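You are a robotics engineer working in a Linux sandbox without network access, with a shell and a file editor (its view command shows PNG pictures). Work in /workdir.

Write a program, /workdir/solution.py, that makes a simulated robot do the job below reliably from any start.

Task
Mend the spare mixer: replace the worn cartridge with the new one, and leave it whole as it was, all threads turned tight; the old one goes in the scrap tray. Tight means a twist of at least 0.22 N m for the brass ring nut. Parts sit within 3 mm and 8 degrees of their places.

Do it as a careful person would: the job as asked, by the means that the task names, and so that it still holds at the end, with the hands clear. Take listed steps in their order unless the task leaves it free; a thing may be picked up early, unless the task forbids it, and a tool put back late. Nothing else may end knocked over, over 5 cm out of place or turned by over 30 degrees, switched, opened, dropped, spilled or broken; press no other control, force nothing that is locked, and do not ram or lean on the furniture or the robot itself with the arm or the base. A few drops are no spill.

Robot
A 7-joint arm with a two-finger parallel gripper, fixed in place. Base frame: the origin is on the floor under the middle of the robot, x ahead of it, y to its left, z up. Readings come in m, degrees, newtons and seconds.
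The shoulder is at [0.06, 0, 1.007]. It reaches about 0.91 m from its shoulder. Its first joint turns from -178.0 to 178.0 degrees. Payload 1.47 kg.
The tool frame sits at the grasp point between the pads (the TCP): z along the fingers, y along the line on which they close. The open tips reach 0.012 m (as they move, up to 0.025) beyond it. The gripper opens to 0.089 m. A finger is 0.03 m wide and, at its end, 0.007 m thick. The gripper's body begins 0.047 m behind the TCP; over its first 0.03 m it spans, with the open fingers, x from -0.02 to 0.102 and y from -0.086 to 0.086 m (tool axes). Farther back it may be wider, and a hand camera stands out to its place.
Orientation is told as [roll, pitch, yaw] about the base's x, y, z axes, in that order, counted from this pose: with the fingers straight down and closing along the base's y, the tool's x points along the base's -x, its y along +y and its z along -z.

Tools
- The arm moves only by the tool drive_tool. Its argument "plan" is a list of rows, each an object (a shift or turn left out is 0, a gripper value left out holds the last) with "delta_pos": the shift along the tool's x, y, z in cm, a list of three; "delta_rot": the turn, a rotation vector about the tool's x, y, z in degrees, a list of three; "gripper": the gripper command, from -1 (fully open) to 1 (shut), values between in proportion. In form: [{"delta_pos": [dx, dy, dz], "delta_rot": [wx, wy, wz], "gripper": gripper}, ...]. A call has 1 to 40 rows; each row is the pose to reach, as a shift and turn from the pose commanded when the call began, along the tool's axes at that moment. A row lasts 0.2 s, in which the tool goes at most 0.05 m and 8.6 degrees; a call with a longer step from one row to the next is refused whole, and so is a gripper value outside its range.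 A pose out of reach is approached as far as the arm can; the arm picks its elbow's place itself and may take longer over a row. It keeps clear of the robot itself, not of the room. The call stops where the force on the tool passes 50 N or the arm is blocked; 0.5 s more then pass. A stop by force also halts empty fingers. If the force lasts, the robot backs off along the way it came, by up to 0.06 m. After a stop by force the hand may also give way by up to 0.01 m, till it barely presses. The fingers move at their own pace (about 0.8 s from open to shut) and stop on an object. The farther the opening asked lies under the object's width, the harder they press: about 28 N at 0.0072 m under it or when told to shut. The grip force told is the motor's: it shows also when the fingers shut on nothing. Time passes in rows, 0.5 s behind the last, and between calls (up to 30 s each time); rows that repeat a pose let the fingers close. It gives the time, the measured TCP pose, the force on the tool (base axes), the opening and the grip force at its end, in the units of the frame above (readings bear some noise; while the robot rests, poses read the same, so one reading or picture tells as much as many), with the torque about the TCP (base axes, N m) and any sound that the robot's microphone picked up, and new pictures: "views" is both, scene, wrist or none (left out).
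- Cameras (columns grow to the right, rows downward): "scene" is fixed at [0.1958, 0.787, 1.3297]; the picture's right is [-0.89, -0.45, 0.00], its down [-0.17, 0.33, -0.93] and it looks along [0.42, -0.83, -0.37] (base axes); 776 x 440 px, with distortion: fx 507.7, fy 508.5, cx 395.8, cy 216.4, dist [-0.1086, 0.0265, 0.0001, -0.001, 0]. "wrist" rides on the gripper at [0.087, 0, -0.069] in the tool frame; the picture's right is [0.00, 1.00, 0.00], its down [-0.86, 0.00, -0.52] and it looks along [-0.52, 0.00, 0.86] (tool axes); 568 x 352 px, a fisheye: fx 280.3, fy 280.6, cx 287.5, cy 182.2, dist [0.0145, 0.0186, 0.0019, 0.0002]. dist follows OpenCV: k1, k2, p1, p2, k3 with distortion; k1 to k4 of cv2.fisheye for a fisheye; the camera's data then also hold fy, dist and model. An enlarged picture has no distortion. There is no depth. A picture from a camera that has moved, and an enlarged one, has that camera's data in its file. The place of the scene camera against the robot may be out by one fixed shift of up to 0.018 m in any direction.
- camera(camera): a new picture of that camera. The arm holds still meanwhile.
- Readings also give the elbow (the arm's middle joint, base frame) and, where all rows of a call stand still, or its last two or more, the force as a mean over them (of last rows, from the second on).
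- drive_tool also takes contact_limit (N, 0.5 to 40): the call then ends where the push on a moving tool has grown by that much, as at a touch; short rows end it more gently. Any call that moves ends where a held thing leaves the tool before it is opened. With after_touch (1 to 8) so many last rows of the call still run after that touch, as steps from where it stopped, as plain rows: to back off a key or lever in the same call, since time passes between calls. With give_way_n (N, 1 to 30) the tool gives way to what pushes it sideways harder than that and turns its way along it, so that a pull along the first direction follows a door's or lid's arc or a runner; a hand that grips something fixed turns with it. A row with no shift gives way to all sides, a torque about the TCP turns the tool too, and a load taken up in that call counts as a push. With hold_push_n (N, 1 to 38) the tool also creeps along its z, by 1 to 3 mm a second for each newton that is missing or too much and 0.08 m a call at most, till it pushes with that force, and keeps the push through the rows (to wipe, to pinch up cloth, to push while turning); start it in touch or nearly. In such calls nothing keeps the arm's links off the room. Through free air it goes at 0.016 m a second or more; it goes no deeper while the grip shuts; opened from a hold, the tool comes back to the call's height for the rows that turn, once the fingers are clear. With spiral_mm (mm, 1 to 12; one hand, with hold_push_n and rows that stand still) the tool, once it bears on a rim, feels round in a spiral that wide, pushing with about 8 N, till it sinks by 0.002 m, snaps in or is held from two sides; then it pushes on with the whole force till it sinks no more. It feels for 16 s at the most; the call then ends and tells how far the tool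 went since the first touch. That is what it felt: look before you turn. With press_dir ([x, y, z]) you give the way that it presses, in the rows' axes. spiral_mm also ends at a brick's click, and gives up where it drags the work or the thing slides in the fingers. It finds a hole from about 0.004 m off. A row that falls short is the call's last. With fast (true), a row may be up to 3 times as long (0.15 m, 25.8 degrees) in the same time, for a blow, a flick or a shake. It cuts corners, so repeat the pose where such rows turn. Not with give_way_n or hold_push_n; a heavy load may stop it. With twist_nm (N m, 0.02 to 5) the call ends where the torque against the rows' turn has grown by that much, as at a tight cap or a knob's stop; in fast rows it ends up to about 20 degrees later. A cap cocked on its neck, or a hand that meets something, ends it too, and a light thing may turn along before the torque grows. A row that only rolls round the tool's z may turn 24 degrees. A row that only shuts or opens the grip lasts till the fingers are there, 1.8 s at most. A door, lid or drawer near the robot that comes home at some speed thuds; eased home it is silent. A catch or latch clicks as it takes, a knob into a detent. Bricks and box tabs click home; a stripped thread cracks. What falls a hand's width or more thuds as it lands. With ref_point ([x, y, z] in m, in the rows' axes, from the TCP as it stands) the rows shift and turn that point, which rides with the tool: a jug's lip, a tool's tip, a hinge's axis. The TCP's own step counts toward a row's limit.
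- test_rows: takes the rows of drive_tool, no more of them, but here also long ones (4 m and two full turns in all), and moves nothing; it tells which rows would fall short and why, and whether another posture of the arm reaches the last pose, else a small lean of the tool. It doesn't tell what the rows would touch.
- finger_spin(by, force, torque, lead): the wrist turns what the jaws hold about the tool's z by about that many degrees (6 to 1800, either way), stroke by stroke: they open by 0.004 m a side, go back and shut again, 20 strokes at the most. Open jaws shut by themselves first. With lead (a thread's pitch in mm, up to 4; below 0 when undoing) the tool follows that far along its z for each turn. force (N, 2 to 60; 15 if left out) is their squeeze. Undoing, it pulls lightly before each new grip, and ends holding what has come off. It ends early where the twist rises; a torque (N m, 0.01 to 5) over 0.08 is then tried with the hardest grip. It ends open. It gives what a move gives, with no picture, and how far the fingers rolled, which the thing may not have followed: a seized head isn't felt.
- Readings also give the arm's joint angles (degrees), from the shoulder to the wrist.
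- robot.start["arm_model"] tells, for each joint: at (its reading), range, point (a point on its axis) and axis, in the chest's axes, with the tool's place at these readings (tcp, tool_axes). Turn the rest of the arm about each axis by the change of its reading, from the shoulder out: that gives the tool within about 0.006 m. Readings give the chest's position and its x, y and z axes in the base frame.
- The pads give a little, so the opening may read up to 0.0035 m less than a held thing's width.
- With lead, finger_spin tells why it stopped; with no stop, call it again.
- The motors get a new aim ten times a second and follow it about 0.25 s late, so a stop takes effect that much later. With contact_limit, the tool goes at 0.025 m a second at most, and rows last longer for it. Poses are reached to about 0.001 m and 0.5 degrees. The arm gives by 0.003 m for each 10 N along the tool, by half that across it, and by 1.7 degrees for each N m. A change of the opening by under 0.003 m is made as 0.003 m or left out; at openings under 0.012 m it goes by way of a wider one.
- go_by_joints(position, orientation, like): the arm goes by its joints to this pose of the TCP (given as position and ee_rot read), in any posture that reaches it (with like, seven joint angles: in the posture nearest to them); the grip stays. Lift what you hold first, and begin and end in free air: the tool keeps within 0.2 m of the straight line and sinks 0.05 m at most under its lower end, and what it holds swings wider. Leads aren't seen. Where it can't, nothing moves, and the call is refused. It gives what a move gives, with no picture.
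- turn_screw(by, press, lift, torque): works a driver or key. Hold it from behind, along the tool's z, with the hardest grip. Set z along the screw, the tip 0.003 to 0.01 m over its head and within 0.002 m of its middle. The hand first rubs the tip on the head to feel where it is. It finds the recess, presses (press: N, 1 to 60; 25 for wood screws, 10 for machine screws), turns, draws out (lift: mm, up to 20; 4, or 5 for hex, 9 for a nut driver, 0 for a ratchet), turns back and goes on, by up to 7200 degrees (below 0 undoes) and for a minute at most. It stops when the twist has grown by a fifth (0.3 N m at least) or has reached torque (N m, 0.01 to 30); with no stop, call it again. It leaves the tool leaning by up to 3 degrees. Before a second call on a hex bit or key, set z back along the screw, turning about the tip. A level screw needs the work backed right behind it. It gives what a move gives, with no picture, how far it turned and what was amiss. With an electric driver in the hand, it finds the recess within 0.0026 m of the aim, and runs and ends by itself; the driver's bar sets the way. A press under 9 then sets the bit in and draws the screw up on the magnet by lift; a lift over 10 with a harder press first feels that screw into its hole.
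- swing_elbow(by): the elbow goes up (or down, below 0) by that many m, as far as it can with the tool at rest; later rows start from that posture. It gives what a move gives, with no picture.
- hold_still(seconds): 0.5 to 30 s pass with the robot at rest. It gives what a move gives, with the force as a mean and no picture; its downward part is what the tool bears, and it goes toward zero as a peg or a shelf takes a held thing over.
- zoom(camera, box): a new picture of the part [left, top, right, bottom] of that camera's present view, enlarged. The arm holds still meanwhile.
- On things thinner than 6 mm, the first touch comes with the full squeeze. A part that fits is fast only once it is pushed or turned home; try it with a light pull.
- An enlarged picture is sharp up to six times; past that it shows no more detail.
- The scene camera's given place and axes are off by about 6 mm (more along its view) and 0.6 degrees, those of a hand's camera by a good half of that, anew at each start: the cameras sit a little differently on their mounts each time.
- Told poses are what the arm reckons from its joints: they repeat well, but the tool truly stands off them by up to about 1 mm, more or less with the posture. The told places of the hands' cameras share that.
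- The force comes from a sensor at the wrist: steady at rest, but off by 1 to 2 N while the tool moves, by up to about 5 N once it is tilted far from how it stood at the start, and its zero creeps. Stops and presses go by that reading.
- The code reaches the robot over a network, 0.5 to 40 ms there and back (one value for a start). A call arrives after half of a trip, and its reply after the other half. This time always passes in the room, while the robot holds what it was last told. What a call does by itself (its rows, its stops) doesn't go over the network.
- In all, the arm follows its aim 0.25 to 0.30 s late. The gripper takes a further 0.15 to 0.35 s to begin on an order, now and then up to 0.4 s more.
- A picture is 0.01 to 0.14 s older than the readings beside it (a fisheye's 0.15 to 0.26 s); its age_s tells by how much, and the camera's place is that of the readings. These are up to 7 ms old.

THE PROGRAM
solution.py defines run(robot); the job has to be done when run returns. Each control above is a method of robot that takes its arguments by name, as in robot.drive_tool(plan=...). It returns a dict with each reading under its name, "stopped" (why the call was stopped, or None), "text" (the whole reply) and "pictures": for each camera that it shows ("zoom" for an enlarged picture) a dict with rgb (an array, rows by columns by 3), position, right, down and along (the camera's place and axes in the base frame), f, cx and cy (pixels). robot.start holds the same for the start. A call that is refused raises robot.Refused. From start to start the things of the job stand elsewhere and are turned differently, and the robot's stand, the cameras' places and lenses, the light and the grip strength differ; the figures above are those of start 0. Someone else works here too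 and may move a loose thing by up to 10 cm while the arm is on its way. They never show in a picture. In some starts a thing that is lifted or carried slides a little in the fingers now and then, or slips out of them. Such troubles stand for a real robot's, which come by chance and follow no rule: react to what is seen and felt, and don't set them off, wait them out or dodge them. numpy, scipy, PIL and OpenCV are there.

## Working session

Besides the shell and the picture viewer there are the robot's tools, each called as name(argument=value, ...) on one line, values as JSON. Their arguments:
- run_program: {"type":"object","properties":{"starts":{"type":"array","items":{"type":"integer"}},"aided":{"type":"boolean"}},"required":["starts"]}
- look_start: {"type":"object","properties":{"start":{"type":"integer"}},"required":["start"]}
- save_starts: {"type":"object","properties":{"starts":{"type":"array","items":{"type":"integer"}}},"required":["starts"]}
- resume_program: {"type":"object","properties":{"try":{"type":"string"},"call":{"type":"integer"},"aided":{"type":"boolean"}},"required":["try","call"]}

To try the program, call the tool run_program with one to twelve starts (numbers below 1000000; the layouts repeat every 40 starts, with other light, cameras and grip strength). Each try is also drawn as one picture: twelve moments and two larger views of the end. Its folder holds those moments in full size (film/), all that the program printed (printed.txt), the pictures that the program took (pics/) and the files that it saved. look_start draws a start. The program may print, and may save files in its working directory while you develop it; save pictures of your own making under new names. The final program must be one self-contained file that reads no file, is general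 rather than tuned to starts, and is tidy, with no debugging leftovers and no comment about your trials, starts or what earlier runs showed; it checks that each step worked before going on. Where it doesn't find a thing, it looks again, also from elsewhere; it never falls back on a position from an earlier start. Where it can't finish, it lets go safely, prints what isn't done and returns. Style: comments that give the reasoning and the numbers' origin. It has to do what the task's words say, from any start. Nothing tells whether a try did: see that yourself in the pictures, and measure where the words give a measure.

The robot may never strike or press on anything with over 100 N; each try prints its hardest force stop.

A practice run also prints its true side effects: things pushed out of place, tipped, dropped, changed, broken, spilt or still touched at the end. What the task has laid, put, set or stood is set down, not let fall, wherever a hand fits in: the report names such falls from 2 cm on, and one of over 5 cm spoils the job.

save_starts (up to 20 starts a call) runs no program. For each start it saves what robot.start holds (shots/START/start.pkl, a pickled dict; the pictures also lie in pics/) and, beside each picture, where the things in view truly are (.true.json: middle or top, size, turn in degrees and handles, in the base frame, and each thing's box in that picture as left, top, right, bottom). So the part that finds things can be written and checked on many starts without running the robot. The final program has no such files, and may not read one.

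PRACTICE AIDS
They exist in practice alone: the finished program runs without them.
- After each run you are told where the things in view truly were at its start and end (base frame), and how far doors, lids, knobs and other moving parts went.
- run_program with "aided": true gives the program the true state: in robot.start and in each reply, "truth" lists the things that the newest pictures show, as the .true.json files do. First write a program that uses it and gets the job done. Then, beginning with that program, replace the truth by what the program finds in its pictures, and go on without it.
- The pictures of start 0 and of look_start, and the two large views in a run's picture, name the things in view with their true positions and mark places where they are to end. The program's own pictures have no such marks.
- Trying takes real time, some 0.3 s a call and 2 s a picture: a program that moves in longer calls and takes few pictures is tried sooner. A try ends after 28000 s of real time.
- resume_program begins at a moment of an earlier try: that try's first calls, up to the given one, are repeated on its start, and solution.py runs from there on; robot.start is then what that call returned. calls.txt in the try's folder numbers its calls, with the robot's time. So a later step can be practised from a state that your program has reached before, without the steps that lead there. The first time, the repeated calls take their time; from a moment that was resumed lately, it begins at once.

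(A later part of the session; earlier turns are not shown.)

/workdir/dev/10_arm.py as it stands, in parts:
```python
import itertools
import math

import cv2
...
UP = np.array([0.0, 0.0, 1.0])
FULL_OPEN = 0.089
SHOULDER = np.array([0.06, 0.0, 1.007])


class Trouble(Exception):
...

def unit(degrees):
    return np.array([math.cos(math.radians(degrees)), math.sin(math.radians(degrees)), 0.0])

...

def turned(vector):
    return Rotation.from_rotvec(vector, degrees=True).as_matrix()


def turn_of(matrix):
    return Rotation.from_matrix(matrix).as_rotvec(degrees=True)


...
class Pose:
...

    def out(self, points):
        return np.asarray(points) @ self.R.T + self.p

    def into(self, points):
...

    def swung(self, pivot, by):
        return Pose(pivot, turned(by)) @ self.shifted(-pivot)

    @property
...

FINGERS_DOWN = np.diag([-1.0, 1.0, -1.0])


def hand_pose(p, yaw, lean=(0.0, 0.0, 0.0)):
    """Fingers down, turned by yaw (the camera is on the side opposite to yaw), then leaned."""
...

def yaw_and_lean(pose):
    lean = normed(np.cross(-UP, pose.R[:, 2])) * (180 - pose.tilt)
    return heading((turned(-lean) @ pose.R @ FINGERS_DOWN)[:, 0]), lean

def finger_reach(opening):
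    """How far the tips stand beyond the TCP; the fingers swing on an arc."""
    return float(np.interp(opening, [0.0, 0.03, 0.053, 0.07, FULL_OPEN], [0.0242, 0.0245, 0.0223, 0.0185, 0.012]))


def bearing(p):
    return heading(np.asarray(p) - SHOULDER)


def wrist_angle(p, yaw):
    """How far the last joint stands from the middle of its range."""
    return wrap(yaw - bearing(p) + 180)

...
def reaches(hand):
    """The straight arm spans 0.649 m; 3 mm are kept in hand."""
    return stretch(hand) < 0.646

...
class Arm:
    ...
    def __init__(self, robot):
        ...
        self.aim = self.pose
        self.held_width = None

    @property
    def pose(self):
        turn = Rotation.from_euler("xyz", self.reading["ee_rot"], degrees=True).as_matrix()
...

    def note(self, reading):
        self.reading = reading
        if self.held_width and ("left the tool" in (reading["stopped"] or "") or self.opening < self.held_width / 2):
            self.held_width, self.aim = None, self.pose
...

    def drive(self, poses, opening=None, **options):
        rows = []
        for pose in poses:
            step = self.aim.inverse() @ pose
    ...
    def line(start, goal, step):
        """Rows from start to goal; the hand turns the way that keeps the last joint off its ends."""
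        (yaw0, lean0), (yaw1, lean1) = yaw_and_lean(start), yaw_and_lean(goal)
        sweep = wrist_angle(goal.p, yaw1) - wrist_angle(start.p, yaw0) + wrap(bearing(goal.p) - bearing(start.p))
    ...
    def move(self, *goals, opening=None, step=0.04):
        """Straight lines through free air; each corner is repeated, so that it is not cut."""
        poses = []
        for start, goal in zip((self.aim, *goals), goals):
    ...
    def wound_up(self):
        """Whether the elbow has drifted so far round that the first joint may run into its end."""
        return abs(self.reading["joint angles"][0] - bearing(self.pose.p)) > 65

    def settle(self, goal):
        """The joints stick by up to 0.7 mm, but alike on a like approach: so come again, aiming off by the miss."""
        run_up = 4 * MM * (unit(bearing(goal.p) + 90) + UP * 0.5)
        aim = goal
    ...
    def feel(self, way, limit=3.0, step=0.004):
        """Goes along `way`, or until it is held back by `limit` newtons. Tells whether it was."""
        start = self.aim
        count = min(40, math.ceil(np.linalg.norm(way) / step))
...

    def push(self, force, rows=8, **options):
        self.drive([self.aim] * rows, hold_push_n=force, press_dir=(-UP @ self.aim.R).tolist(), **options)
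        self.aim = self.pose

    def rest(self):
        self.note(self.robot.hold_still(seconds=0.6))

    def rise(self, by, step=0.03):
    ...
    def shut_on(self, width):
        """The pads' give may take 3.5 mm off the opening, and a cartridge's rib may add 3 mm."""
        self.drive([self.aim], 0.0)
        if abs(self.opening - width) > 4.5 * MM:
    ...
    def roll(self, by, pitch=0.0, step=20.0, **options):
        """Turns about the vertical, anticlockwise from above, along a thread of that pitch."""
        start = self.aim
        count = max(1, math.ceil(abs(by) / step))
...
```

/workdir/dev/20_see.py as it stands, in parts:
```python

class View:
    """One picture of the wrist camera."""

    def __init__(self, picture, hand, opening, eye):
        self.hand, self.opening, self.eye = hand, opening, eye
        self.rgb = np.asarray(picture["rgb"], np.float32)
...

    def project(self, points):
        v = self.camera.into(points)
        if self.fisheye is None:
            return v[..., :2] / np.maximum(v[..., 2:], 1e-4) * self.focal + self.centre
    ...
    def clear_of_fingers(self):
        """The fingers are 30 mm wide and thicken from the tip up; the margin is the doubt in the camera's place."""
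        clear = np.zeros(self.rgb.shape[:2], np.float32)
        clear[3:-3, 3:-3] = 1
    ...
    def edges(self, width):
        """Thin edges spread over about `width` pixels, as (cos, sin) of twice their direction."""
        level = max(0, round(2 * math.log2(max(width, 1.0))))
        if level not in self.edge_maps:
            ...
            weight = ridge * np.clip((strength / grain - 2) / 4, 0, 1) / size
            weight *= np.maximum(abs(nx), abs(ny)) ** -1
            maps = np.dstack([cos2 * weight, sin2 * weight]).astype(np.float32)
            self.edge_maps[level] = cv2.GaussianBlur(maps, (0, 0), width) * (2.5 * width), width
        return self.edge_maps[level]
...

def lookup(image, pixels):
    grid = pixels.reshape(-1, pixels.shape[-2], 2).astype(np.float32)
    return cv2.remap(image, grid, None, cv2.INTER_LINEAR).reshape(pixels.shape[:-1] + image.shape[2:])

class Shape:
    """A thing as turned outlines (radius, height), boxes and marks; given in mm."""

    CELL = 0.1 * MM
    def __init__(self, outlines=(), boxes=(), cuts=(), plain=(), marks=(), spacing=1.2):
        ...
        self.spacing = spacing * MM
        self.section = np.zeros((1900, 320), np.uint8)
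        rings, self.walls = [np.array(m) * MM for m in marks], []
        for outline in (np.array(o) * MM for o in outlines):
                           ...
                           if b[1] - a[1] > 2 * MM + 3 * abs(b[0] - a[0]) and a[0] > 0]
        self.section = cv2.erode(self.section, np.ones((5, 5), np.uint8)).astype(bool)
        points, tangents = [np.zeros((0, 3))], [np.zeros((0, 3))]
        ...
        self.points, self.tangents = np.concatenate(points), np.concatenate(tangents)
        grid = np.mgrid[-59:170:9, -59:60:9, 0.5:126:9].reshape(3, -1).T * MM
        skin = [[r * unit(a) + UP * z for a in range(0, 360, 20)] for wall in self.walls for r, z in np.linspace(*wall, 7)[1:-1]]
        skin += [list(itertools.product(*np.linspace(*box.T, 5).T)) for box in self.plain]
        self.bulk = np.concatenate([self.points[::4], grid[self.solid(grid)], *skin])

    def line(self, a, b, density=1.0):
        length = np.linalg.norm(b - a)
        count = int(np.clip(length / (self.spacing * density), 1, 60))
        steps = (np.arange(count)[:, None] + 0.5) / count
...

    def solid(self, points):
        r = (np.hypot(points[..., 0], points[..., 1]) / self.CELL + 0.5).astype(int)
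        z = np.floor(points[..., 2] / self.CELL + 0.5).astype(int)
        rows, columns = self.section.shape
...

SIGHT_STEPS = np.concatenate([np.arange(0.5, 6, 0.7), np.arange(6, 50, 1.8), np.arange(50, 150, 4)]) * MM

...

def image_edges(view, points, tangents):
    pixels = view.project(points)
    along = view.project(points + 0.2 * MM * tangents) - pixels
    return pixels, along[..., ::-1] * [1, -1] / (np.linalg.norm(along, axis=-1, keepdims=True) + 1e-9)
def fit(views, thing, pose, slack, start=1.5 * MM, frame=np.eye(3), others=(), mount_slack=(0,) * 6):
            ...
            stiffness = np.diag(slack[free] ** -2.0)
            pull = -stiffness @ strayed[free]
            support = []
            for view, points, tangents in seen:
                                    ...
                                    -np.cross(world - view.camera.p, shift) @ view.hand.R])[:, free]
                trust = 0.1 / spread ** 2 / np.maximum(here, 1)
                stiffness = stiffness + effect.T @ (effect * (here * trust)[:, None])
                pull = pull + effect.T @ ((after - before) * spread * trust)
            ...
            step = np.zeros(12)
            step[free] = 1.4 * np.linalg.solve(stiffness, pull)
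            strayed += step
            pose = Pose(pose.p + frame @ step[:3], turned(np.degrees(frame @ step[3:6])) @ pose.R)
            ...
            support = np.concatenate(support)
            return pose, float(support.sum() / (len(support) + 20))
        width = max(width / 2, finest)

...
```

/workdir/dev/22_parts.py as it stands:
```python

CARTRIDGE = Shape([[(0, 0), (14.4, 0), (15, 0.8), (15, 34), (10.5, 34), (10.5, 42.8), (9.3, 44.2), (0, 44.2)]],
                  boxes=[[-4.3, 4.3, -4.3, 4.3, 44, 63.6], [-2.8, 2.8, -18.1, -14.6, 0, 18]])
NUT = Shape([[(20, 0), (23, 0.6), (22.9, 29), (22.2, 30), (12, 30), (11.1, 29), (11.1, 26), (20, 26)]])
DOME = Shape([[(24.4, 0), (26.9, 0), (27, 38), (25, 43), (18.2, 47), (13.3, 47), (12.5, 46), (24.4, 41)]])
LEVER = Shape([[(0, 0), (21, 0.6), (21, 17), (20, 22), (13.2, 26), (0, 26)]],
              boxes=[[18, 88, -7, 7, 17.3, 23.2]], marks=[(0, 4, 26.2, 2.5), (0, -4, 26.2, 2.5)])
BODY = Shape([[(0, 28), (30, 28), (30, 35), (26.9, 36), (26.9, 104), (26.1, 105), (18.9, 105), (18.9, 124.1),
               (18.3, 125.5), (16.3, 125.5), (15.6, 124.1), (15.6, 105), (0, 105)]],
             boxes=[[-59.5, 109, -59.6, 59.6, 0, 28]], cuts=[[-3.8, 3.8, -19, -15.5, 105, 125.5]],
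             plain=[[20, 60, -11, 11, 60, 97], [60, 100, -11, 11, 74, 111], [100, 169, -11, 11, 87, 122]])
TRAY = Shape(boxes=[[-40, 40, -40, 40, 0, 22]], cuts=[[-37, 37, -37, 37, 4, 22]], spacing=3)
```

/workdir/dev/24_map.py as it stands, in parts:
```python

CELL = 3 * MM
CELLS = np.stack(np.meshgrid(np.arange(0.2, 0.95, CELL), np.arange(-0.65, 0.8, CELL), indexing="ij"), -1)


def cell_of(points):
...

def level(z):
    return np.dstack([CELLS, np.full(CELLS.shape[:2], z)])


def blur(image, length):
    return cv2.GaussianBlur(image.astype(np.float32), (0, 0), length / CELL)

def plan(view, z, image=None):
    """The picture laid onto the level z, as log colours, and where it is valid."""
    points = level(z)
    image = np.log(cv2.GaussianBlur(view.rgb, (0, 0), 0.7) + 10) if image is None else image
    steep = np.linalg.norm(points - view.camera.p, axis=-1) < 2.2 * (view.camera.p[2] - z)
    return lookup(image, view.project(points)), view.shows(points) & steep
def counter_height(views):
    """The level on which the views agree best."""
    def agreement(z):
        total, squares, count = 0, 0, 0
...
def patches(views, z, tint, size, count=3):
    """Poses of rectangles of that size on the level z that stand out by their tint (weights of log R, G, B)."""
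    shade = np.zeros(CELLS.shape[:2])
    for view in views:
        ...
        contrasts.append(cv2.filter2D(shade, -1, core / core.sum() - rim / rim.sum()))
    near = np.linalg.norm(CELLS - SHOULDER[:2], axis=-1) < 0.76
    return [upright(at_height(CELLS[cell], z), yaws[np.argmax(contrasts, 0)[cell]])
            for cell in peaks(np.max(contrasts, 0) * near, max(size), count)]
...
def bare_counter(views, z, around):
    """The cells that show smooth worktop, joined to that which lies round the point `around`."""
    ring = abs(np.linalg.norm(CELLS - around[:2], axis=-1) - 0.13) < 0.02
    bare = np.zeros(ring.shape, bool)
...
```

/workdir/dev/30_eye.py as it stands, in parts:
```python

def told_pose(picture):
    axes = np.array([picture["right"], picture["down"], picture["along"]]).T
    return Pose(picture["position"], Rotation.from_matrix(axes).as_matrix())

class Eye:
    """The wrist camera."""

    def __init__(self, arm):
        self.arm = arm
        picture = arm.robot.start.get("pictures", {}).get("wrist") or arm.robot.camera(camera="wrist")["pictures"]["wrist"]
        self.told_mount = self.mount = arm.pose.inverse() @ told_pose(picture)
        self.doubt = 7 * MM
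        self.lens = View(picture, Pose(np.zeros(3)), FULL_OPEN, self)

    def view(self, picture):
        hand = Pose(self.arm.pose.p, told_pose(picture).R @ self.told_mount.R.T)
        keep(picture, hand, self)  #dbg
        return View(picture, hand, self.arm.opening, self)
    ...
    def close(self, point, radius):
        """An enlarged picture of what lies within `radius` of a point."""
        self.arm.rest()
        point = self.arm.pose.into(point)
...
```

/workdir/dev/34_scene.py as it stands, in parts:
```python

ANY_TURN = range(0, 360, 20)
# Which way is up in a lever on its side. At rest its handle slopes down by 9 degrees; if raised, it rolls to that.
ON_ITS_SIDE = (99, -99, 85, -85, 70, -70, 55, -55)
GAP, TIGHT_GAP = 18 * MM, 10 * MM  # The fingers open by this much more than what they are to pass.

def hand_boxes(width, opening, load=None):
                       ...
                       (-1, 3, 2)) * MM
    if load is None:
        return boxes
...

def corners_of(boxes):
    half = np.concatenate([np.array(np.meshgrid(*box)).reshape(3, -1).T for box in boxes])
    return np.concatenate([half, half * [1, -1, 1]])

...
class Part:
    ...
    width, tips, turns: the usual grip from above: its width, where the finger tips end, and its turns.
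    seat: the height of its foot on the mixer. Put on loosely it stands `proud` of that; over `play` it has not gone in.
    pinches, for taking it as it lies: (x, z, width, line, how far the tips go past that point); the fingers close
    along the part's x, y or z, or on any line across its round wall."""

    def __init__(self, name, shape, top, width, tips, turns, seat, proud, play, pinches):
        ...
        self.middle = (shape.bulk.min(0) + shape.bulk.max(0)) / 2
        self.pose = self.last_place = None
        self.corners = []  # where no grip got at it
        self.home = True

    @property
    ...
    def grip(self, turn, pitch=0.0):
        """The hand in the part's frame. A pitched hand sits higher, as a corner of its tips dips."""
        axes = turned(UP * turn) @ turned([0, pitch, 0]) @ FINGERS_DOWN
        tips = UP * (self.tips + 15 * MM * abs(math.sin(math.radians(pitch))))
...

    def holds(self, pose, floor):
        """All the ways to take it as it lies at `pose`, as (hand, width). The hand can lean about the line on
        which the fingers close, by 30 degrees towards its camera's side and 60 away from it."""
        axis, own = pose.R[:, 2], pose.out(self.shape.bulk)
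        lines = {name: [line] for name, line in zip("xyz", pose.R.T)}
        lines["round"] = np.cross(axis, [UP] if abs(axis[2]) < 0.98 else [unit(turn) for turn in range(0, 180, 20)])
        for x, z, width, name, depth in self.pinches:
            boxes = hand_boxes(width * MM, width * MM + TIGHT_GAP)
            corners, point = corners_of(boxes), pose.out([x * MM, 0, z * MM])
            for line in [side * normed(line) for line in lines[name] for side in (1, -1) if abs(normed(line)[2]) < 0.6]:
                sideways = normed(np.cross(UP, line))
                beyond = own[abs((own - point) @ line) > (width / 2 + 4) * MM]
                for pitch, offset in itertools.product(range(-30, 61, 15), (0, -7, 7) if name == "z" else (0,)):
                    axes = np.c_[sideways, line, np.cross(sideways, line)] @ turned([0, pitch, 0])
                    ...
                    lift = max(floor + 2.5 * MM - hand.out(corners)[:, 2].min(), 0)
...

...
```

```bash
cd /workdir && for r in 053_start5 051_start131 051_start140; do echo == $r; grep -v "^    match" runs/$r/log.txt | sed -n '/putting on the ring nut/,/fastening the ring/p' | cut -c1-210; done; grep -n "left the tool" -B3 runs/053_start5/calls.txt | cut -c1-260 | head -20
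```

```text
== 053_start5
STEP putting on the ring nut 293.4
see ring nut [536.4, -354.8, 865.9] yaw 0.0 tilt 0.0 0.76
   grip ring nut t 306.0 [537.1, -355.1, 894.3] F [0.0, -0.1, 0.1] M [0.0, 0.02, -0.01] o 0.0459 27.5   J [-82, 46, 64, 89, -43, 72, 8]
   lifted t 309.1 [536.6, -355.2, 906.3] F [-0.3, -0.3, -0.7] M [0.02, -0.03, -0.01] o 0.0459 27.3   J [-83, 45, 64, 89, -42, 73, 8]
   TROUBLE it left the fingers t 312.0 [535.7, -354.8, 1086.0] F [-0.6, -0.7, 0.0] M [0.09, -0.05, -0.01] o 0.0152 1.7 stopped in row 6:  thud J [-73, 39, 66, 61, -35, 98, 1]
STEP finding the ring nut 315.1
recognise ring nut [ 536. -355.  866.] False [536.6, -355.3, 866.0] yaw 1.7 tilt 0.2 0.78
second look [536.6, -355.4, 865.9] yaw 9.7 tilt 0.3 0.76
STEP putting on the ring nut 338.6
see ring nut [536.4, -354.9, 865.9] yaw 9.7 tilt 0.0 0.78
   grip ring nut t 355.4 [536.0, -355.3, 893.7] F [-0.2, 0.1, 0.2] M [-0.05, 0.0, -0.01] o 0.0452 27.7   J [-84, 48, 67, 89, -46, 73, -20]
   lifted t 358.6 [535.8, -355.1, 905.5] F [-0.1, -0.1, -0.8] M [0.01, -0.01, -0.01] o 0.0452 27.8   J [-84, 47, 67, 89, -45, 74, -20]
   TROUBLE it left the fingers t 359.7 [536.1, -354.6, 923.4] F [-0.6, 0.1, 0.2] M [-0.01, -0.08, -0.01] o 0.0343 0.1 stopped in row 3:   J [-84, 46, 68, 87, -43, 76, -21]
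STEP finding the ring nut 362.8
recognise ring nut [ 536. -355.  866.] False [536.2, -354.5, 866.1] yaw -0.8 tilt 0.3 0.76
second look [536.2, -354.3, 866.0] yaw -0.8 tilt 0.2 0.78
STEP putting on the ring nut 388.1
see ring nut [536.5, -354.5, 865.9] yaw -0.8 tilt 0.0 0.79
   grip ring nut t 410.3 [536.4, -354.0, 893.9] F [-0.1, 0.1, 0.2] M [-0.02, 0.01, 0.0] o 0.0455 27.8   J [-85, 50, 70, 89, -48, 75, -48]
   lifted t 413.4 [536.7, -354.1, 906.2] F [0.1, -0.2, -0.7] M [0.04, 0.04, -0.01] o 0.0455 27.9   J [-85, 49, 70, 88, -48, 76, -48]
see mixer [586.8, 9.9, 865.9] yaw -76.5 tilt 0.0 0.66
see held ring nut [-0.3 -0.3 -0.1] [-0.1 -0.1 -0. ] 0.78
  settle [ 0.3 -0.1  0.3] [-0.2  0.3  0.1]
   lowered to 4.5 t 431.3 [587.2, 9.7, 1011.3] F [2.9, 1.1, -0.4] M [0.0, -0.01, -0.04] o 0.0455 26.7 stopped in row 21:  J [-58, 22, 70, 97, -21, 76, 53]
STEP fastening the ring nut 434.0
== 051_start131
STEP putting on the ring nut 287.9
see ring nut [536.7, -335.7, 866.0] yaw -30.0 tilt 0.0 0.69
   grip ring nut t 300.5 [536.8, -335.5, 894.2] F [-0.1, -0.7, -0.3] M [0.1, -0.02, 0.0] o 0.0461 27.3   J [-24, 26, -13, 95, 7, 60, -10]
   lifted t 303.6 [536.9, -335.6, 906.1] F [0.0, -0.8, -1.0] M [0.11, 0.0, 0.0] o 0.0461 27.9   J [-24, 26, -13, 94, 7, 62, -10]
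   TROUBLE it left the fingers t 304.9 [537.0, -336.3, 924.1] F [0.2, -0.3, -0.6] M [0.04, 0.03, 0.01] o 0.0336 1.3 stopped in row 3:   J [-24, 25, -14, 92, 6, 64, -9]
STEP finding the ring nut 307.8
recognise ring nut [ 537. -336.  866.] False [537.0, -335.8, 866.0] yaw -0.1 tilt 0.1 0.75
second look [536.9, -335.8, 866.2] yaw 9.0 tilt 0.2 0.73
STEP putting on the ring nut 331.4
see ring nut [537.0, -335.7, 866.0] yaw 9.0 tilt 0.0 0.73
   grip ring nut t 350.1 [537.6, -335.9, 893.7] F [0.3, -0.5, -0.3] M [0.07, 0.04, 0.01] o 0.0456 28.0   J [-29, 26, -8, 95, 4, 60, -46]
   lifted t 353.2 [537.8, -336.2, 906.1] F [0.1, -0.7, -1.1] M [0.11, 0.0, -0.01] o 0.0456 27.9   J [-29, 25, -8, 94, 4, 61, -46]
   TROUBLE it left the fingers t 354.5 [537.7, -336.3, 923.7] F [0.1, -0.5, -0.5] M [0.07, 0.01, 0.01] o 0.0351 0.1 stopped in row 3:   J [-29, 24, -8, 92, 4, 64, -46]
STEP finding the ring nut 357.3
recognise ring nut [ 538. -336.  866.] False [537.2, -337.0, 866.0] yaw -0.1 tilt 0.1 0.75
second look [537.0, -336.9, 865.9] yaw -8.2 tilt 0.1 0.75
STEP putting on the ring nut 382.2
see ring nut [537.2, -336.9, 866.0] yaw -8.2 tilt 0.0 0.75
   grip ring nut t 401.2 [537.3, -337.0, 893.5] F [0.3, -0.6, -0.3] M [0.09, 0.04, 0.01] o 0.0452 27.4   J [-31, 26, -5, 95, 2, 60, -68]
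   lifted t 404.4 [537.4, -337.2, 905.7] F [0.2, -0.4, -1.3] M [0.06, 0.02, 0.0] o 0.0452 27.7   J [-31, 25, -5, 94, 2, 61, -68]
see mixer [592.5, -39.6, 866.0] yaw -134.7 tilt 0.0 0.66
see held ring nut [-0.3 -0.  -0.1] [-0.   0.1  0. ] 0.76
  settle [ 0.2 -0.1 -0.1] [ 0.2 -0.  -0.1]
   lowered to 4.6 t 422.2 [593.0, -39.7, 1011.0] F [0.8, -0.6, -0.1] M [0.1, 0.07, 0.03] o 0.0452 27.3 stopped in row 21:  J [0, 11, -5, 96, 1, 73, 90]
STEP fastening the ring nut 425.0
== 051_start140
STEP putting on the ring nut 290.9
see ring nut [598.6, 1.0, 866.1] yaw 120.0 tilt 0.0 0.76
   grip ring nut t 304.2 [598.8, 1.2, 893.8] F [0.4, -0.1, 0.4] M [0.0, 0.08, -0.02] o 0.0456 28.1   J [9, 17, -9, 107, 3, 55, 98]
   lifted t 307.3 [598.9, 1.3, 905.5] F [0.2, -0.3, -0.5] M [0.03, 0.03, -0.01] o 0.0456 28.4   J [9, 17, -10, 106, 3, 57, 98]
   TROUBLE it left the fingers t 308.7 [599.3, 0.8, 923.9] F [0.5, -0.2, 0.5] M [0.01, 0.07, -0.01] o 0.0351 0.1 stopped in row 3:   J [9, 16, -10, 105, 3, 60, 98]
STEP finding the ring nut 311.6
recognise ring nut [599.   1. 866.] False [598.4, 1.2, 866.2] yaw -4.0 tilt 0.1 0.74
second look [598.3, 1.3, 866.1] yaw 3.2 tilt 0.1 0.74
STEP putting on the ring nut 338.3
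see ring nut [598.3, 1.3, 866.1] yaw 3.2 tilt 0.0 0.75
   grip ring nut t 357.4 [598.7, 1.1, 893.2] F [0.5, -0.4, 0.3] M [0.04, 0.08, -0.01] o 0.0452 27.8   J [-5, 17, 6, 107, -2, 56, -82]
   lifted t 360.4 [598.3, 0.7, 905.3] F [0.4, 0.2, -0.2] M [-0.05, 0.06, -0.02] o 0.0452 27.4   J [-5, 16, 6, 106, -2, 57, -82]
see mixer [672.4, -113.3, 866.1] yaw -73.9 tilt 0.0 0.62
see held ring nut [-0.1 -0.  -0.3] [ 0. -0. -0.] 0.8
  settle [ 0.1  0.  -0.5] [-0.3  0.2  0.2]
   lowered to 4.7 t 379.8 [672.6, -113.8, 1010.6] F [0.9, -0.5, 0.7] M [-0.05, 0.12, -0.03] o 0.0452 27.8 stopped in row 21:  J [-7, 31, -6, 67, 3, 82, -18]
STEP fastening the ring nut 382.2
```

```bash
cd /workdir && cp -r dev old/dev_ctx7 && cat > final.sh <<'E'
#!/bin/bash
# final.sh : the modules without their debug lines -> solution.py
cd /workdir; cat dev/[1-4][0-9]_*.py | grep -v '#dbg$' > solution.py; python -m py_compile solution.py
awk 'length>120{print "long",NR,length}' solution.py | tr '\n' ';'; grep -nE '\b(log|say|show|showmap|keep|ps)\(' solution.py | grep -v 'np\.log\|math\.log'; wc -l solution.py
E
chmod +x final.sh; ./final.sh; python -m pyflakes --version; python -m pycodestyle --version; python - <<'E'
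import pickle,numpy as np
A=[pickle.load(open(f'/workdir/shots/{s}/start.pkl','rb')) for s in range(40)]
print({tuple(np.round(a['chest position'],3)) for a in A})
print({str([np.round(j['point'],3).tolist() for j in a['arm_model']['joints']][:1]) if isinstance(a['arm_model'],dict) and 'joints' in a['arm_model'] else type(a['arm_model']) for a in A})
print(str(A[0]['arm_model'])[:600])
E
```

```text
long 392 129;long 648 121;long 666 123;long 702 127;long 782 128;long 873 128;long 905 124;long 957 144;long 990 127;long 992 129;long 1000 122;long 1002 130;long 1099 121;long 1142 124;long 1226 125;long 1232 135;long 1278 122;long 1296 121;long 1321 126;long 1322 121;long 1461 122;long 1486 126;long 1524 123;long 1546 128;1721 solution.py
{(np.float64(0.0), np.float64(0.0), np.float64(1.007))}
{<class 'dict'>}
{'at': [51.76, -11.79, -2.05, 76.87, -0.49, 114.91, -130.4], 'range': [[-175.0, 175.0], [-116.0, 118.0], [-175.0, 175.0], [-3.0, 181.0], [-175.0, 175.0], [-95.0, 178.0], [-175.0, 175.0]], 'point': [[0.06, 0.0, 0.0], [0.06, 0.0, 0.0], [0.0229, -0.047, 0.2868], [0.0562, -0.0078, 0.2975], [0.237, 0.2033, 0.5121], [0.237, 0.2033, 0.5121], [0.2863, 0.2611, 0.4151]], 'axis': [[0.0, 0.0, 1.0], [-0.7854, 0.6189, 0.0], [-0.1265, -0.1605, 0.9789], [-0.7633, 0.646, 0.0073], [0.5883, 0.6903, 0.4212], [-0.761, 0.6488, -0.0004], [0.0003, -0.0003, -1.0]], 'slides': [False, False, False, False, False, False, 
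python3.13: No module named pyflakes
python3.13: No module named pycodestyle
```

```bash
cd /workdir && cat > tmp/p.py <<'E'
from ed import *
sub('dev/10_arm.py',
('''import itertools
import math
''','''"""Replaces the cartridge of the spare mixer.

The label on the mixer's board gives the way: lever and dome pull off, the ring nut unscrews. The worn cartridge
then goes into the scrap tray, the new one goes in with its rib in the slot of the neck, and nut, dome and lever
go back on and are made fast.

All places come from the wrist camera: colour tells roughly where a thing is, and a fit of its edges tells it
exactly. The job is a loop that always does the step which the state of the scene calls for. So a part that slips
out of the fingers, or that someone moves, is looked for, stood up and used from where it then is.

Lengths are in m unless they are said to be in mm, angles in degrees, forces in N. Sizes of the hand and of the
mixer's parts are measured ones; limits and delays of the robot are those of its description.
"""
import itertools
import math
'''),
('''FULL_OPEN = 0.089
SHOULDER = np.array([0.06, 0.0, 1.007])
''','''FULL_OPEN = 0.089
SHOULDER = np.array([0.06, 0.0, 1.007])
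FINGERS_DOWN = np.diag([-1.0, 1.0, -1.0])  # the tool's axes at roll, pitch and yaw 0
'''),
('''def unit(degrees):
''','''# ---------------------------------------------------------------- Geometry


def unit(degrees):
    """The level direction at that angle from x."""
'''),
('''def turned(vector):
''','''def turned(vector):
    """The matrix of a rotation vector."""
'''),
('''def turn_of(matrix):
''','''def turn_of(matrix):
    """The rotation vector of a matrix."""
'''),
('''    def out(self, points):
''','''    def out(self, points):
        """From this frame into the one it is given in; `into` goes the other way."""
'''),
('''    def swung(self, pivot, by):
''','''    def swung(self, pivot, by):
        """Turned about a point by a rotation vector."""
'''),
('''FINGERS_DOWN = np.diag([-1.0, 1.0, -1.0])


def hand_pose''','''# ---------------------------------------------------------------- The arm


def hand_pose'''),
('''def yaw_and_lean(pose):
''','''def yaw_and_lean(pose):
    """The reverse of hand_pose."""
'''),
('''    """How far the tips stand beyond the TCP; the fingers swing on an arc."""
''','''    """How far the tips stand beyond the TCP. The fingers swing on an arc: 12 mm when open, up to 25 on the way."""
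'''),
('''def bearing(p):
''','''def bearing(p):
    """The direction in which a point lies from the robot."""
'''),
('''    """How far the last joint stands from the middle of its range."""
''','''    """How far the last joint stands from the middle of its range, which ends at 175 either way."""
'''),
('''    """The straight arm spans 0.649 m; 3 mm are kept in hand."""
''','''    """By the same model the straight arm spans 0.649 m; 3 mm are kept in hand."""
'''),
('''        self.held_width = None

    @property
    def pose''','''        self.held_width = None  # of what is between the fingers

    @property
    def pose'''),
('''    def note(self, reading):
''','''    def note(self, reading):
        """Takes in a reply. A part is gone if the robot says so, or if the fingers have closed on past its width."""
'''),
('''    def drive(self, poses, opening=None, **options):
''','''    def drive(self, poses, opening=None, **options):
        """One call of drive_tool, a row for each pose. Returns why it was stopped, or None."""
'''),
('''        """Rows from start to goal; the hand turns the way that keeps the last joint off its ends."""
''','''        """Rows from start to goal, each within the 8.6 degrees that a row may turn. The hand turns the way round
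        that keeps the last joint off its ends."""
'''),
('''        """Straight lines through free air; each corner is repeated, so that it is not cut."""
''','''        """Straight lines through free air, 40 rows to a call; each corner is repeated, so that it is not cut.
        A row that falls short ends a call without a stop, so the place reached is checked, too: 12 mm is more than
        the arm gives under any load here."""
'''),
('''        """Whether the elbow has drifted so far round that the first joint may run into its end."""
''','''        """The arm picks its elbow's place itself. Tells whether the first joint has so drifted round towards its end."""
'''.replace("The arm picks its elbow's place itself. Tells whether the first joint has so drifted round towards its end.","The arm picks its elbow's place itself; has the first joint so drifted far round towards its end?")),
('''        """The joints stick by up to 0.7 mm, but alike on a like approach: so come again, aiming off by the miss."""
''','''        """Goes to a pose within 0.3 mm, half the play of the cartridge in its seat. The joints stick by up to
        0.7 mm, but alike on a like approach: so it comes again the same way, aiming off by the miss."""
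'''),
('''        """Goes along `way`, or until it is held back by `limit` newtons. Tells whether it was."""
''','''        """Goes along `way`, or until it is held back by `limit`. Tells whether it was.
        3 N is just over the 2 N by which the force reads off while the tool moves."""
'''),
('''    def push(self, force, rows=8, **options):
''','''    def push(self, force, rows=8, **options):
        """Presses straight down with that force."""
'''),
('''    def rest(self):
''','''    def rest(self):
        """Waits out the arm's lag of 0.3 s and a picture's age of 0.26 s, so that picture and pose agree."""
'''),
('''        """The pads' give may take 3.5 mm off the opening, and a cartridge's rib may add 3 mm."""
''','''        """Shuts the fingers and checks what they hold: the pads' give may take 3.5 mm off its width, and a
        cartridge's rib may add 3 mm."""
'''),
('''        """Turns about the vertical, anticlockwise from above, along a thread of that pitch."""
''','''        """Turns about the vertical, anticlockwise from above, along a thread of that pitch; such rows may turn
        24 degrees. Returns how far it turned, and why it was stopped."""
'''))

sub('dev/20_see.py',
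('''

class View:
    """One picture of the wrist camera."""
''','''

# ---------------------------------------------------------------- Finding known shapes in pictures


class View:
    """One picture of the wrist camera, a fisheye or an enlarged one, with the hand's pose when it was taken."""
'''),
('''    def project(self, points):
''','''    def project(self, points):
        """The pixels of points in the base frame."""
'''),
('''        """The fingers are 30 mm wide and thicken from the tip up; the margin is the doubt in the camera's place."""
''','''        """The mask of what the fingers do not hide. They are 30 mm wide and thicken from 8 mm at the tip up; the
        margin is the doubt in the camera's place."""
'''),
('''        """Thin edges spread over about `width` pixels, as (cos, sin) of twice their direction."""
''','''        """Thin edges spread over about `width` pixels, as (cos, sin) of twice their direction. An edge counts from
        twice the picture's grain on and fully from six times, so that light and contrast do not matter, and the
        bright streaks on chrome count no more than a faint crease."""
'''),
('''            weight *= np.maximum(abs(nx), abs(ny)) ** -1
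''','''            weight *= np.maximum(abs(nx), abs(ny)) ** -1  # a slanting line has fewer pixels to its length
'''),
('''            self.edge_maps[level] = cv2''','''            # Blurring lowers a line's crest by sqrt(2 pi) = 2.5 times the width.
            self.edge_maps[level] = cv2'''),
('''def lookup(image, pixels):
''','''def lookup(image, pixels):
    """The image's values at these pixels; 0 outside it."""
'''),
('''    """A thing as turned outlines (radius, height), boxes and marks; given in mm."""
''','''    """A thing's form, given in mm. outlines: (radius, height) corners, turned about z. boxes: (x0, x1, y0, y1,
    z0, z1). cuts: boxes taken out. plain: boxes that take up room but have no sharp edges. marks: painted circles
    (x, y, z, radius). It keeps its creases as `points` with `tangents`, and a cloud of points, `bulk`, for clearances."""
'''.replace('''(x, y, z, radius). It keeps its creases as `points` with `tangents`, and a cloud of points, `bulk`, for clearances."""''','''(x, y, z, radius). Its creases are kept as `points` with `tangents`; `bulk` is a cloud of points all through it."""''')),
('''        self.section = np.zeros((1900, 320), np.uint8)
''','''        self.section = np.zeros((1900, 320), np.uint8)  # 190 mm by 32 mm holds any of the parts
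'''),
('''        self.section = cv2.erode(''','''        # Shrunk by 0.2 mm, so that it does not hide its own edges.
        self.section = cv2.erode('''),
('''        grid = np.mgrid[-59:170:9, -59:60:9, 0.5:126:9].reshape(3, -1).T * MM
        skin = [[r * unit(a) + UP * z for a in range(0, 360, 20)] for wall in self.walls for r, z in np.linspace(*wall, 7)[1:-1]]
''','''        grid = np.mgrid[-59:170:9, -59:60:9, 0.5:126:9].reshape(3, -1).T * MM  # spans the mixer, the largest
        skin = [[r * unit(a) + UP * z for a in range(0, 360, 20)]
                for wall in self.walls for r, z in np.linspace(*wall, 7)[1:-1]]
'''),
('''    def line(self, a, b, density=1.0):
''','''    def line(self, a, b, density=1.0):
        """Points from a to b, and their tangents."""
'''),
('''    def solid(self, points):
''','''    def solid(self, points):
        """Which of the points lie inside it."""
'''),
('''SIGHT_STEPS = np''','''# Where a line of sight is tested: finely near the point, where thin walls hide it.
SIGHT_STEPS = np'''),
('''def image_edges(view, points, tangents):
''','''def image_edges(view, points, tangents):
    """The pixels of edge points, and the edges' normals there."""
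'''),
('''            pull = -stiffness @ strayed[free]
''','''            pull = -stiffness @ strayed[free]  # the slack holds it like a spring
'''),
('''                trust = 0.1 / spread ** 2 / np.maximum(here, 1)
''','''                trust = 0.1 / spread ** 2 / np.maximum(here, 1)  # some ten neighbouring points err alike
'''),
('''            step[free] = 1.4 * np.linalg.solve(stiffness, pull)
''','''            step[free] = 1.4 * np.linalg.solve(stiffness, pull)  # the slope of a blurred crest understates the way
'''),
('''            return pose, float(support.sum() / (len(support) + 20))
''','''            return pose, float(support.sum() / (len(support) + 20))  # so a handful of points proves nothing
'''))

sub('dev/22_parts.py',
('''

CARTRIDGE = Shape''','''

# The parts, each with its origin in the middle of its foot. The mixer's frame has its origin on the counter under
# the column and x along the spout; the slot in its neck and the cartridge's rib both face -y.
CARTRIDGE = Shape'''),
('''LEVER = Shape(''','''LEVER = Shape('''),
('''marks=[(0, 4, 26.2, 2.5), (0, -4, 26.2, 2.5)])''','''marks=[(0, 4, 26.2, 2.5), (0, -4, 26.2, 2.5)])  # handle, dots'''),
('''cuts=[[-3.8, 3.8, -19, -15.5, 105, 125.5]],
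''','''cuts=[[-3.8, 3.8, -19, -15.5, 105, 125.5]],  # board, slot
'''),
('''[100, 169, -11, 11, 87, 122]])''','''[100, 169, -11, 11, 87, 122]])  # spout'''))

sub('dev/24_map.py',
('''

CELL = 3 * MM
''','''

# ---------------------------------------------------------------- Mapping the counter


# The map covers all that the arm can reach in front of it; a cell is two or three pixels of an overview.
CELL = 3 * MM
'''),
('''def level(z):
    return np.dstack([CELLS, np.full(CELLS.shape[:2], z)])


''',''),
('''def plan(view, z, image=None):
    """The picture laid onto the level z, as log colours, and where it is valid."""
    points = level(z)
    image = np.log(cv2.GaussianBlur(view.rgb, (0, 0), 0.7) + 10) if image is None else image
''','''def plan(view, z):
    """The picture laid onto the level z, and where it is valid: up to 63 degrees off the vertical.
    Its colours are logarithms, so that shade and colour cast only add to them."""
    points = np.dstack([CELLS, np.full(CELLS.shape[:2], z)])
    image = np.log(cv2.GaussianBlur(view.rgb, (0, 0), 0.7) + 10)
'''),
('''    """The level on which the views agree best."""
''','''    """The level, between that of a low table and that of a high worktop, on which the views' detail agrees best."""
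'''),
('''    """Poses of rectangles of that size on the level z that stand out by their tint (weights of log R, G, B)."""
''','''    """Poses of rectangles of that size on the level z that stand out from a rim of 15 mm by their tint, the
    clearest first. The tint weighs log R, G and B so that the colour sought gives about 1 over the rest."""
'''),
('''    near = np.linalg.norm(CELLS - SHOULDER[:2], axis=-1) < 0.76
''','''    near = np.linalg.norm(CELLS - SHOULDER[:2], axis=-1) < 0.76  # farther out the fingers could not take it
'''),
('''    """The cells that show smooth worktop, joined to that which lies round the point `around`."""
''','''    """The cells that show smooth worktop of one hue, joined to that which lies round the mixer's board. `around`
    is the board's middle; a ring 0.11 to 0.15 m from there just clears its corners. Grain and stains change the
    colour by under 6 % from cell to cell, the rims of things by more."""
'''))
sub('dev/30_eye.py',
('''

def told_pose(picture):''','''

def told_pose(picture):'''),
('''    """The wrist camera."""
''','''    """The wrist camera. `mount` is its pose on the hand: at first as told, later as calibrated."""
'''),
('''        picture = arm.robot.start.get("pictures", {}).get("wrist") or arm.robot.camera(camera="wrist")["pictures"]["wrist"]
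''','''        picture = arm.robot.camera(camera="wrist")["pictures"]["wrist"]
'''),
('''        self.doubt = 7 * MM
''','''        self.doubt = 7 * MM  # twice the stated error of the told place
'''),
('''    def view(self, picture):
''','''    def view(self, picture):
        """The camera's axes tell the hand's turn more finely than the readings do."""
'''),
('''        """An enlarged picture of what lies within `radius` of a point."""
''','''        """An enlarged picture of what lies within `radius` of a point; past six times it would show no more."""
'''))
E
python tmp/p.py; grep -n "plan(" dev/*.py | grep -v "def plan" | head; grep -n "[^._a-z]level(" dev/*.py; python - <<'E'
import pickle,json
d=pickle.load(open('/workdir/shots/0/start.pkl','rb')); p=d['pictures']['wrist']; print({k:v for k,v in p.items() if k!='rgb'}, d['position'], d['ee_rot'])
E
```

```text
dev/24_map.py:34:            image, valid = plan(view, z)
dev/24_map.py:58:        image, valid = plan(view, z)
dev/24_map.py:84:        image, valid = plan(view, z)
dev/dbg.py:24:        a, ok = plan(v, scene.level); im[ok] = np.exp(a[ok]) - 10
{'position': array([0.1987, 0.2609, 1.342 ]), 'right': array([ 0.0011,  1.    , -0.001 ]), 'down': array([ 8.554e-01, -6.000e-04,  5.180e-01]), 'along': array([ 0.518 , -0.0014, -0.8554]), 'f': 280.3, 'cx': 287.5, 'cy': 182.2, 'fy': 280.6, 'dist': array([0.0145, 0.0186, 0.0019, 0.0002]), 'model': 'fisheye', 'age_s': 0.207} [0.2864, 0.2611, 1.2723] [0.0, 0.0, -0.1]
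```

```bash
cd /workdir && cat > tmp/p.py <<'E'
from ed import *
sub('dev/30_eye.py',('''        picture = arm.robot.camera(camera="wrist")["pictures"]["wrist"]
        self.told''','''        picture = arm.robot.start["pictures"]["wrist"]
        self.told'''))
f='dev/34_scene.py'
sub(f,
('''

ANY_TURN = range''','''

# ---------------------------------------------------------------- The scene: where things are, and where there is room


ANY_TURN = range'''),
(between(f,'GAP, TIGHT_GAP','    if load is None'),
'''# The fingers open by this much more than what they are to pass: as a rule, and where there may be little room.
GAP, TIGHT_GAP = 18 * MM, 10 * MM


def hand_boxes(width, opening, load=None):
    """The half of the hand with y >= 0, while its fingers go from `opening` to `width`: four boxes for the finger
    and its links, which spread upwards, two for the body, one for the camera, and one round the points of a load."""
    inner, outer, tip = width / 2 / MM, opening / 2 / MM, finger_reach(width) / MM
    boxes = np.reshape([[-15, 15, inner, outer + 9, tip - 10, tip],
                        [-15, 15, inner, outer + 15, tip - 36, tip - 10],
                        [-15, 15, inner, outer + 32, tip - 55, tip - 36],
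                        [-15, 15, inner, min(outer + 51, 88), -90, tip - 55],
                        [-23, 32, -53, 53, -78, -47],
                        [-57, 50, -58, 58, -300, -78],
                        [30, 107, -16, 16, -130, -57]], (-1, 3, 2)) * MM
'''),
('''def corners_of(boxes):
''','''def corners_of(boxes):
    """The corners of both halves of the hand."""
'''),
('''    along the part's x, y or z, or on any line across its round wall."""
''','''    along the part's y or z, or on any line across its round wall."""
'''),
('''    pinches, for taking it as it lies: (x, z, width, line, how far the tips go past that point); the fingers close
''','''    pinches, for taking it as it lies: (x, z, width, line, how far the tips go past that point). The fingers close
'''),
('''    seat: the height of its foot on the mixer. Put on loosely it stands `proud` of that; over `play` it has not gone in.
''','''    seat: the height of its foot on the mixer. Put on loosely, it stands `proud` of that. If it stands over `play`,
    it has landed on a rim: the lowest such rim is 2 mm or more above that.
'''),
('''        self.pose = self.last_place = None
        self.corners = []  # where no grip got at it
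        self.home = True
''','''        self.pose = None  # while it lies or stands loose at a known place
        self.last_place = None  # where to look first when it is missing
        self.corners = []  # where no grip got at it
        self.home = True  # not just put on, but made fast
'''),
('''        """The hand in the part's frame. A pitched hand sits higher, as a corner of its tips dips."""
''','''        """The hand in the part's frame. A pitched hand sits higher, as a corner of its 30 mm wide tips dips."""
'''),
(between(f,'    def holds(self','    def best_rest'),
'''    def holds(self, pose, floor):
        """All the ways to take it as it lies at `pose`, as (hand, width). The hand can lean about the line on
        which the fingers close, by 30 degrees towards its camera's side and 60 away from it. Its tips stay 2.5 mm
        over the floor; if it has to rise by 6 mm for that, they no longer reach past the point to be pinched."""
        axis, own = pose.R[:, 2], pose.out(self.shape.bulk)
        lines = {"y": [pose.R[:, 1]], "z": [axis],
                 "round": np.cross(axis, [UP] if abs(axis[2]) < 0.98 else [unit(turn) for turn in range(0, 180, 20)])}
        for x, z, width, name, depth in self.pinches:
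            boxes = hand_boxes(width * MM, width * MM + TIGHT_GAP)
            corners, point = corners_of(boxes), pose.out([x * MM, 0, z * MM])
            for line in [side * normed(line) for line in lines[name] for side in (1, -1) if abs(normed(line)[2]) < 0.6]:
                sideways = normed(np.cross(UP, line))
                beyond = own[abs((own - point) @ line) > (width / 2 + 4) * MM]  # what the fingers must not meet
                for pitch, offset in itertools.product(range(-30, 61, 15), (0, -7, 7) if name == "z" else (0,)):
                    axes = np.c_[sideways, line, np.cross(sideways, line)] @ turned([0, pitch, 0])
                    hand = Pose(point + axes @ [offset * MM, 0, depth * MM - finger_reach(width * MM)], axes)
                    lift = max(floor + 2.5 * MM - hand.out(corners)[:, 2].min(), 0)
                    hand = hand.shifted(UP * lift)
                    if (lift < 6 * MM and clearance(hand, boxes[4:], own) > 5 * MM
                            and clearance(hand, boxes, beyond) > 1.4 * MM):
                        yield hand, width * MM

'''),
('''            fine = ((corners @ ups).min(0) > foot + 2 * MM) & (self.top / 2 * ups[2] < foot + 35 * MM)
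''','''            # The hand has to clear the counter, the part to sit low on it, and the fingers to close nearly level.
            fine = ((corners @ ups).min(0) > foot + 2 * MM) & (self.top / 2 * ups[2] < foot + 35 * MM)
'''),
('''        self.worn, self.new = (Part(name + " cartridge", CARTRIDGE, 64, 8.8, 45.5, (0, 90, 180, 270), 105, 0, 14,
''','''        # The neck leaves too little of a cartridge's body free, so it is taken by its square stem, which also
        # fixes its turn.
        self.worn, self.new = (Part(name + " cartridge", CARTRIDGE, 64, 8.8, 45.5, (0, 90, 180, 270), 105, 0, 14,
'''),
('''        self.stack = [self.worn, self.nut, self.dome, self.lever]
        self.level = self.mixer = self.tray = None
        self.bare = self.inland = None
        self.clutter = np.zeros((0, 3))
''','''        self.stack = [self.worn, self.nut, self.dome, self.lever]  # what is on the mixer, from below
        self.level = None  # the counter's height
        self.mixer = self.tray = None  # poses
        self.bare = self.inland = None  # maps
        self.clutter = np.zeros((0, 3))  # points in the things that have no part in the job
'''),
('''        return max([125.5 * MM] + [''','''        """The height of the neck's rim, or of the highest part on the mixer."""
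        return max([125.5 * MM] + ['''),
('''        """The point below it on the board, in the tray or on the counter."""
''','''        """The point below it on the board, which is 28 mm thick, on the tray's 4 mm floor or on the counter."""
'''),
('''    def in_tray(self, point):
''','''    def in_tray(self, point):
        """The tray is 74 mm wide inside."""
'''),
(between(f,'    def merit(self','    def chart'),
'''    def merit(self, hand, boxes, known):
        """How good a hand pose is, counted in metres of room: clear of the known things above all, then of the rest,
        with the last joint 40 degrees off its ends and an arm that is not folded up. On a retry chance has a say,
        so that a way that failed is not the only one to be tried."""
        strain = wrist_strain(hand)
        return (3 * min(clearance(hand, boxes, known), 0.02) + min(clearance(hand, boxes, self.clutter), 0.04)
                - strain * 0.00004 - max(strain - 135, 0) * 0.002 - 0.4 * max(0.38 - stretch(hand), 0)
                + self.chance.random() * 0.005 * self.retries)

'''),
('''        cells = cells[cKDTree(self.bulk()[:, :2]).query(cells)[0] > 0.04]
''','''        cells = cells[cKDTree(self.bulk()[:, :2]).query(cells)[0] > 0.04]  # known things hide the counter near them
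'''),
(between(f,'    def usual_grip','    def way_in'),
'''    def usual_grip(self, part, pose):
        """The grip from above that suits the part where it stands at `pose`, and on its seat. None if there is none.
        The hand is pitched only as far as its reach asks."""
        boxes, options = hand_boxes(part.width, part.width + GAP), []
        on_mixer = part in self.stack
        known = self.bulk([BODY] + self.stack if on_mixer else [part])
        poses = [pose] if on_mixer or part is self.worn else [pose, self.seat(part)]
        for turn in part.turns:
            for pitch in (0, 8, -8, 16, -16, 24, -24):
                grip = part.grip(turn, pitch)
                hands = [place @ grip for place in poses]
                if all(reaches(hand.shifted(UP * 0.03)) for hand in hands):
                    if on_mixer or (self.room(hands[0], boxes, known) > 0.004 and max(map(wrist_strain, hands)) < 160):
                        merit = self.merit(hands[0], boxes, known)
                        merit += sum(self.merit(hand, boxes, known[:0]) for hand in hands[1:])
                        askew = turn % 90 > 0 and not part.round
                        options.append((merit - 0.002 * abs(pitch) - 0.03 * askew, grip))
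                    break
        return max(options, key=lambda option: option[0], default=(0, None))[1]

'''),
(between(f,'    def way_in','    def ways_to_shift'),
'''    def way_in(self, hand, boxes, known, held=None):
        """How far back along its fingers the hand has to start, so that from there the way up is free: under the
        spout that is far. None if there is no such way. `held`, a part and its pose, has to come out the same way."""
        def free(by):
            return (clearance(hand.shifted(by), boxes, known) > 1.5 * MM
                    and not (held and by[2] > 0.01 and self.overlap(held[0], held[1].shifted(by)) > overlap))

        back, overlap = -hand.R[:, 2], held and self.overlap(*held) + 0.01
        for length in (0, 0.03, 0.06, 0.09, 0.12):
            if not all(free(back * length + UP * up) for up in (0, 0.012)):
                break
            if length and all(free(back * length + UP * up) for up in (0.04, 0.07, 0.1)):
                return length
        return None

'''),
('''            length, path = self.way_in(hand, boxes, known, (part, pose))
''','''            length = self.way_in(hand, boxes, known, (part, pose))
'''),
('''            if rest:
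                worth = min''','''            if rest:
                path = hand, hand.shifted(-hand.R[:, 2] * length)
                worth = min'''),
(between(f,'    def pushing_hand','    def way_to_push'),
'''    def pushing_hand(self, part, push):
        """The shut hand that can push the part that way, and its way in; or None. It is put into the part, low down
        or just over the height of the board, and drawn back against the push until it is 3 mm clear."""
        pose, known, boxes, options = part.pose, self.bulk([part]), hand_boxes(0, 0), []
        own, corners = pose.out(part.shape.bulk), corners_of(boxes)
        for point, up, yaw, pitch in itertools.product(pose.out([UP * part.top / 2, part.middle]), (0.004, 0.032),
                                                       range(0, 360, 30), (-30, 0, 30, 55)):
            axes = turned(UP * yaw) @ FINGERS_DOWN @ turned([0, pitch, 0])
            hand = Pose(point - axes[:, 2] * finger_reach(0), axes)
            hand = hand.shifted(UP * (own[:, 2].min() + up - hand.out(corners)[:, 2].min()))
            if clearance(hand, boxes, own) < -3 * MM and wrist_strain(hand) < 150:
                while clearance(hand, boxes, own) < 3 * MM:
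                    hand = hand.shifted(-normed(push) * 3 * MM)
                path = hand, hand.shifted(push / 2), hand.shifted(push)
                if all(reaches(step) and self.room(step, boxes, known) > 2 * MM for step in path):
                    options.append((self.merit(hand, boxes, known) - 0.0001 * abs(pitch) - 0.3 * up, hand))
        for _, hand in sorted(options, key=lambda option: -option[0]):
            length = self.way_in(hand, boxes, np.r_[known, own])
            if length:
                return hand, length
        return None

'''),
('''        for push in [unit(towards) * length for towards in range(0, 360, 20) for length in (0.02, 0.04, 0.06)]:
            place = centre + push
            if max(self.overlap(part, pose.shifted(push * s)) for s in (0.3, 0.6, 1)) < self.overlap(part, pose) + 0.01:
''','''        for push in [unit(towards) * length for towards in range(0, 360, 20) for length in (0.02, 0.04, 0.06)]:
            place = centre + push
            if max(self.overlap(part, pose.shifted(push * s)) for s in (0.3, 0.6, 1)) < self.overlap(part, pose) + 0.01:
'''),
)
s=open(f).read(); s=s[:s.index('    def parking')]+'''    def parking(self, part, grip, width, rest):
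        """A pose for the part on bare counter, or None. Best is a place near the mixer and within easy reach, with
        room for the hand now and later, and 0.14 m inside the edge: more than a part bounces if it is dropped."""
        known, boxes = self.bulk([part]), hand_boxes(width, width + GAP)
        places = CELLS[::7, ::7].reshape(-1, 2)
        nearest_known, nearest_clutter = (cKDTree(np.r_[points[:, :2], [[9, 9]]]) for points in (known, self.clutter))
        bare_around = cv2.distanceTransform(self.bare.astype(np.uint8), cv2.DIST_L2, 5)[cell_of(places)] * CELL
        space = np.minimum(bare_around, nearest_known.query(places)[0])
        far = np.linalg.norm(places - SHOULDER[:2], axis=-1)
        worth = (2 * np.minimum(self.inland[cell_of(places)], 0.14) + 2 * np.minimum(space, 0.085)
                 + np.minimum(nearest_clutter.query(places)[0], 0.13)
                 - 0.5 * np.linalg.norm(places - self.mixer.p[:2], axis=-1) - 2 * np.maximum(far - 0.6, 0))
        usable = (space > 0.045) & (far > 0.36) & (far < 0.66)  # where the fingers can point straight down
        options = []
        for index in np.flatnonzero(usable)[np.argsort(-worth[usable])]:
            for yaw in range(0, 360, 30):
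                pose = upright(at_height(places[index], self.level), yaw) @ rest
                hand, own = pose @ grip, pose.out(part.shape.bulk)[:, :2]
                if (reaches(hand.shifted(UP * 0.04)) and wrist_strain(hand) < 135
                        and self.bare[cell_of(own)].mean() > 0.9):
                    apart = min(nearest_known.query(own)[0].min(), 0.04)
                    if (apart > 0.015 and self.room(hand, boxes, known) > 0.018
                            and (pose.tilt > 5 or self.usual_grip(part, pose))):
                        options.append((worth[index] + 2 * self.merit(hand, boxes, known) + 2 * apart, pose))
            if len(options) > 40:
                break
        if rest.tilt > 50:  # It is to be taken again, for the next quarter turn.
            options = [(merit + 2 * max([way[0] for way in self.ways_to_shift(part, pose)], default=0), pose)
                       for merit, pose in sorted(options, key=lambda option: -option[0])[:20]]
        return max(options, key=lambda option: option[0], default=(0, None))[1]
'''
open(f,'w').write(s)
E
python tmp/p.py; ./final.sh; grep -n "way_in(" dev/*.py tmp/mc*.py
```

```text
long 706 121;long 1185 121;long 1228 124;long 1312 125;long 1318 135;long 1364 122;long 1382 121;long 1407 126;long 1408 121;long 1547 122;long 1572 126;long 1610 123;long 1632 128;1807 solution.py
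dev/34_scene.py:244:    def way_in(self, hand, boxes, known, held=None):
dev/34_scene.py:267:            length = self.way_in(hand, boxes, known, (part, pose))
dev/34_scene.py:296:            length = self.way_in(hand, boxes, np.r_[known, own])
```

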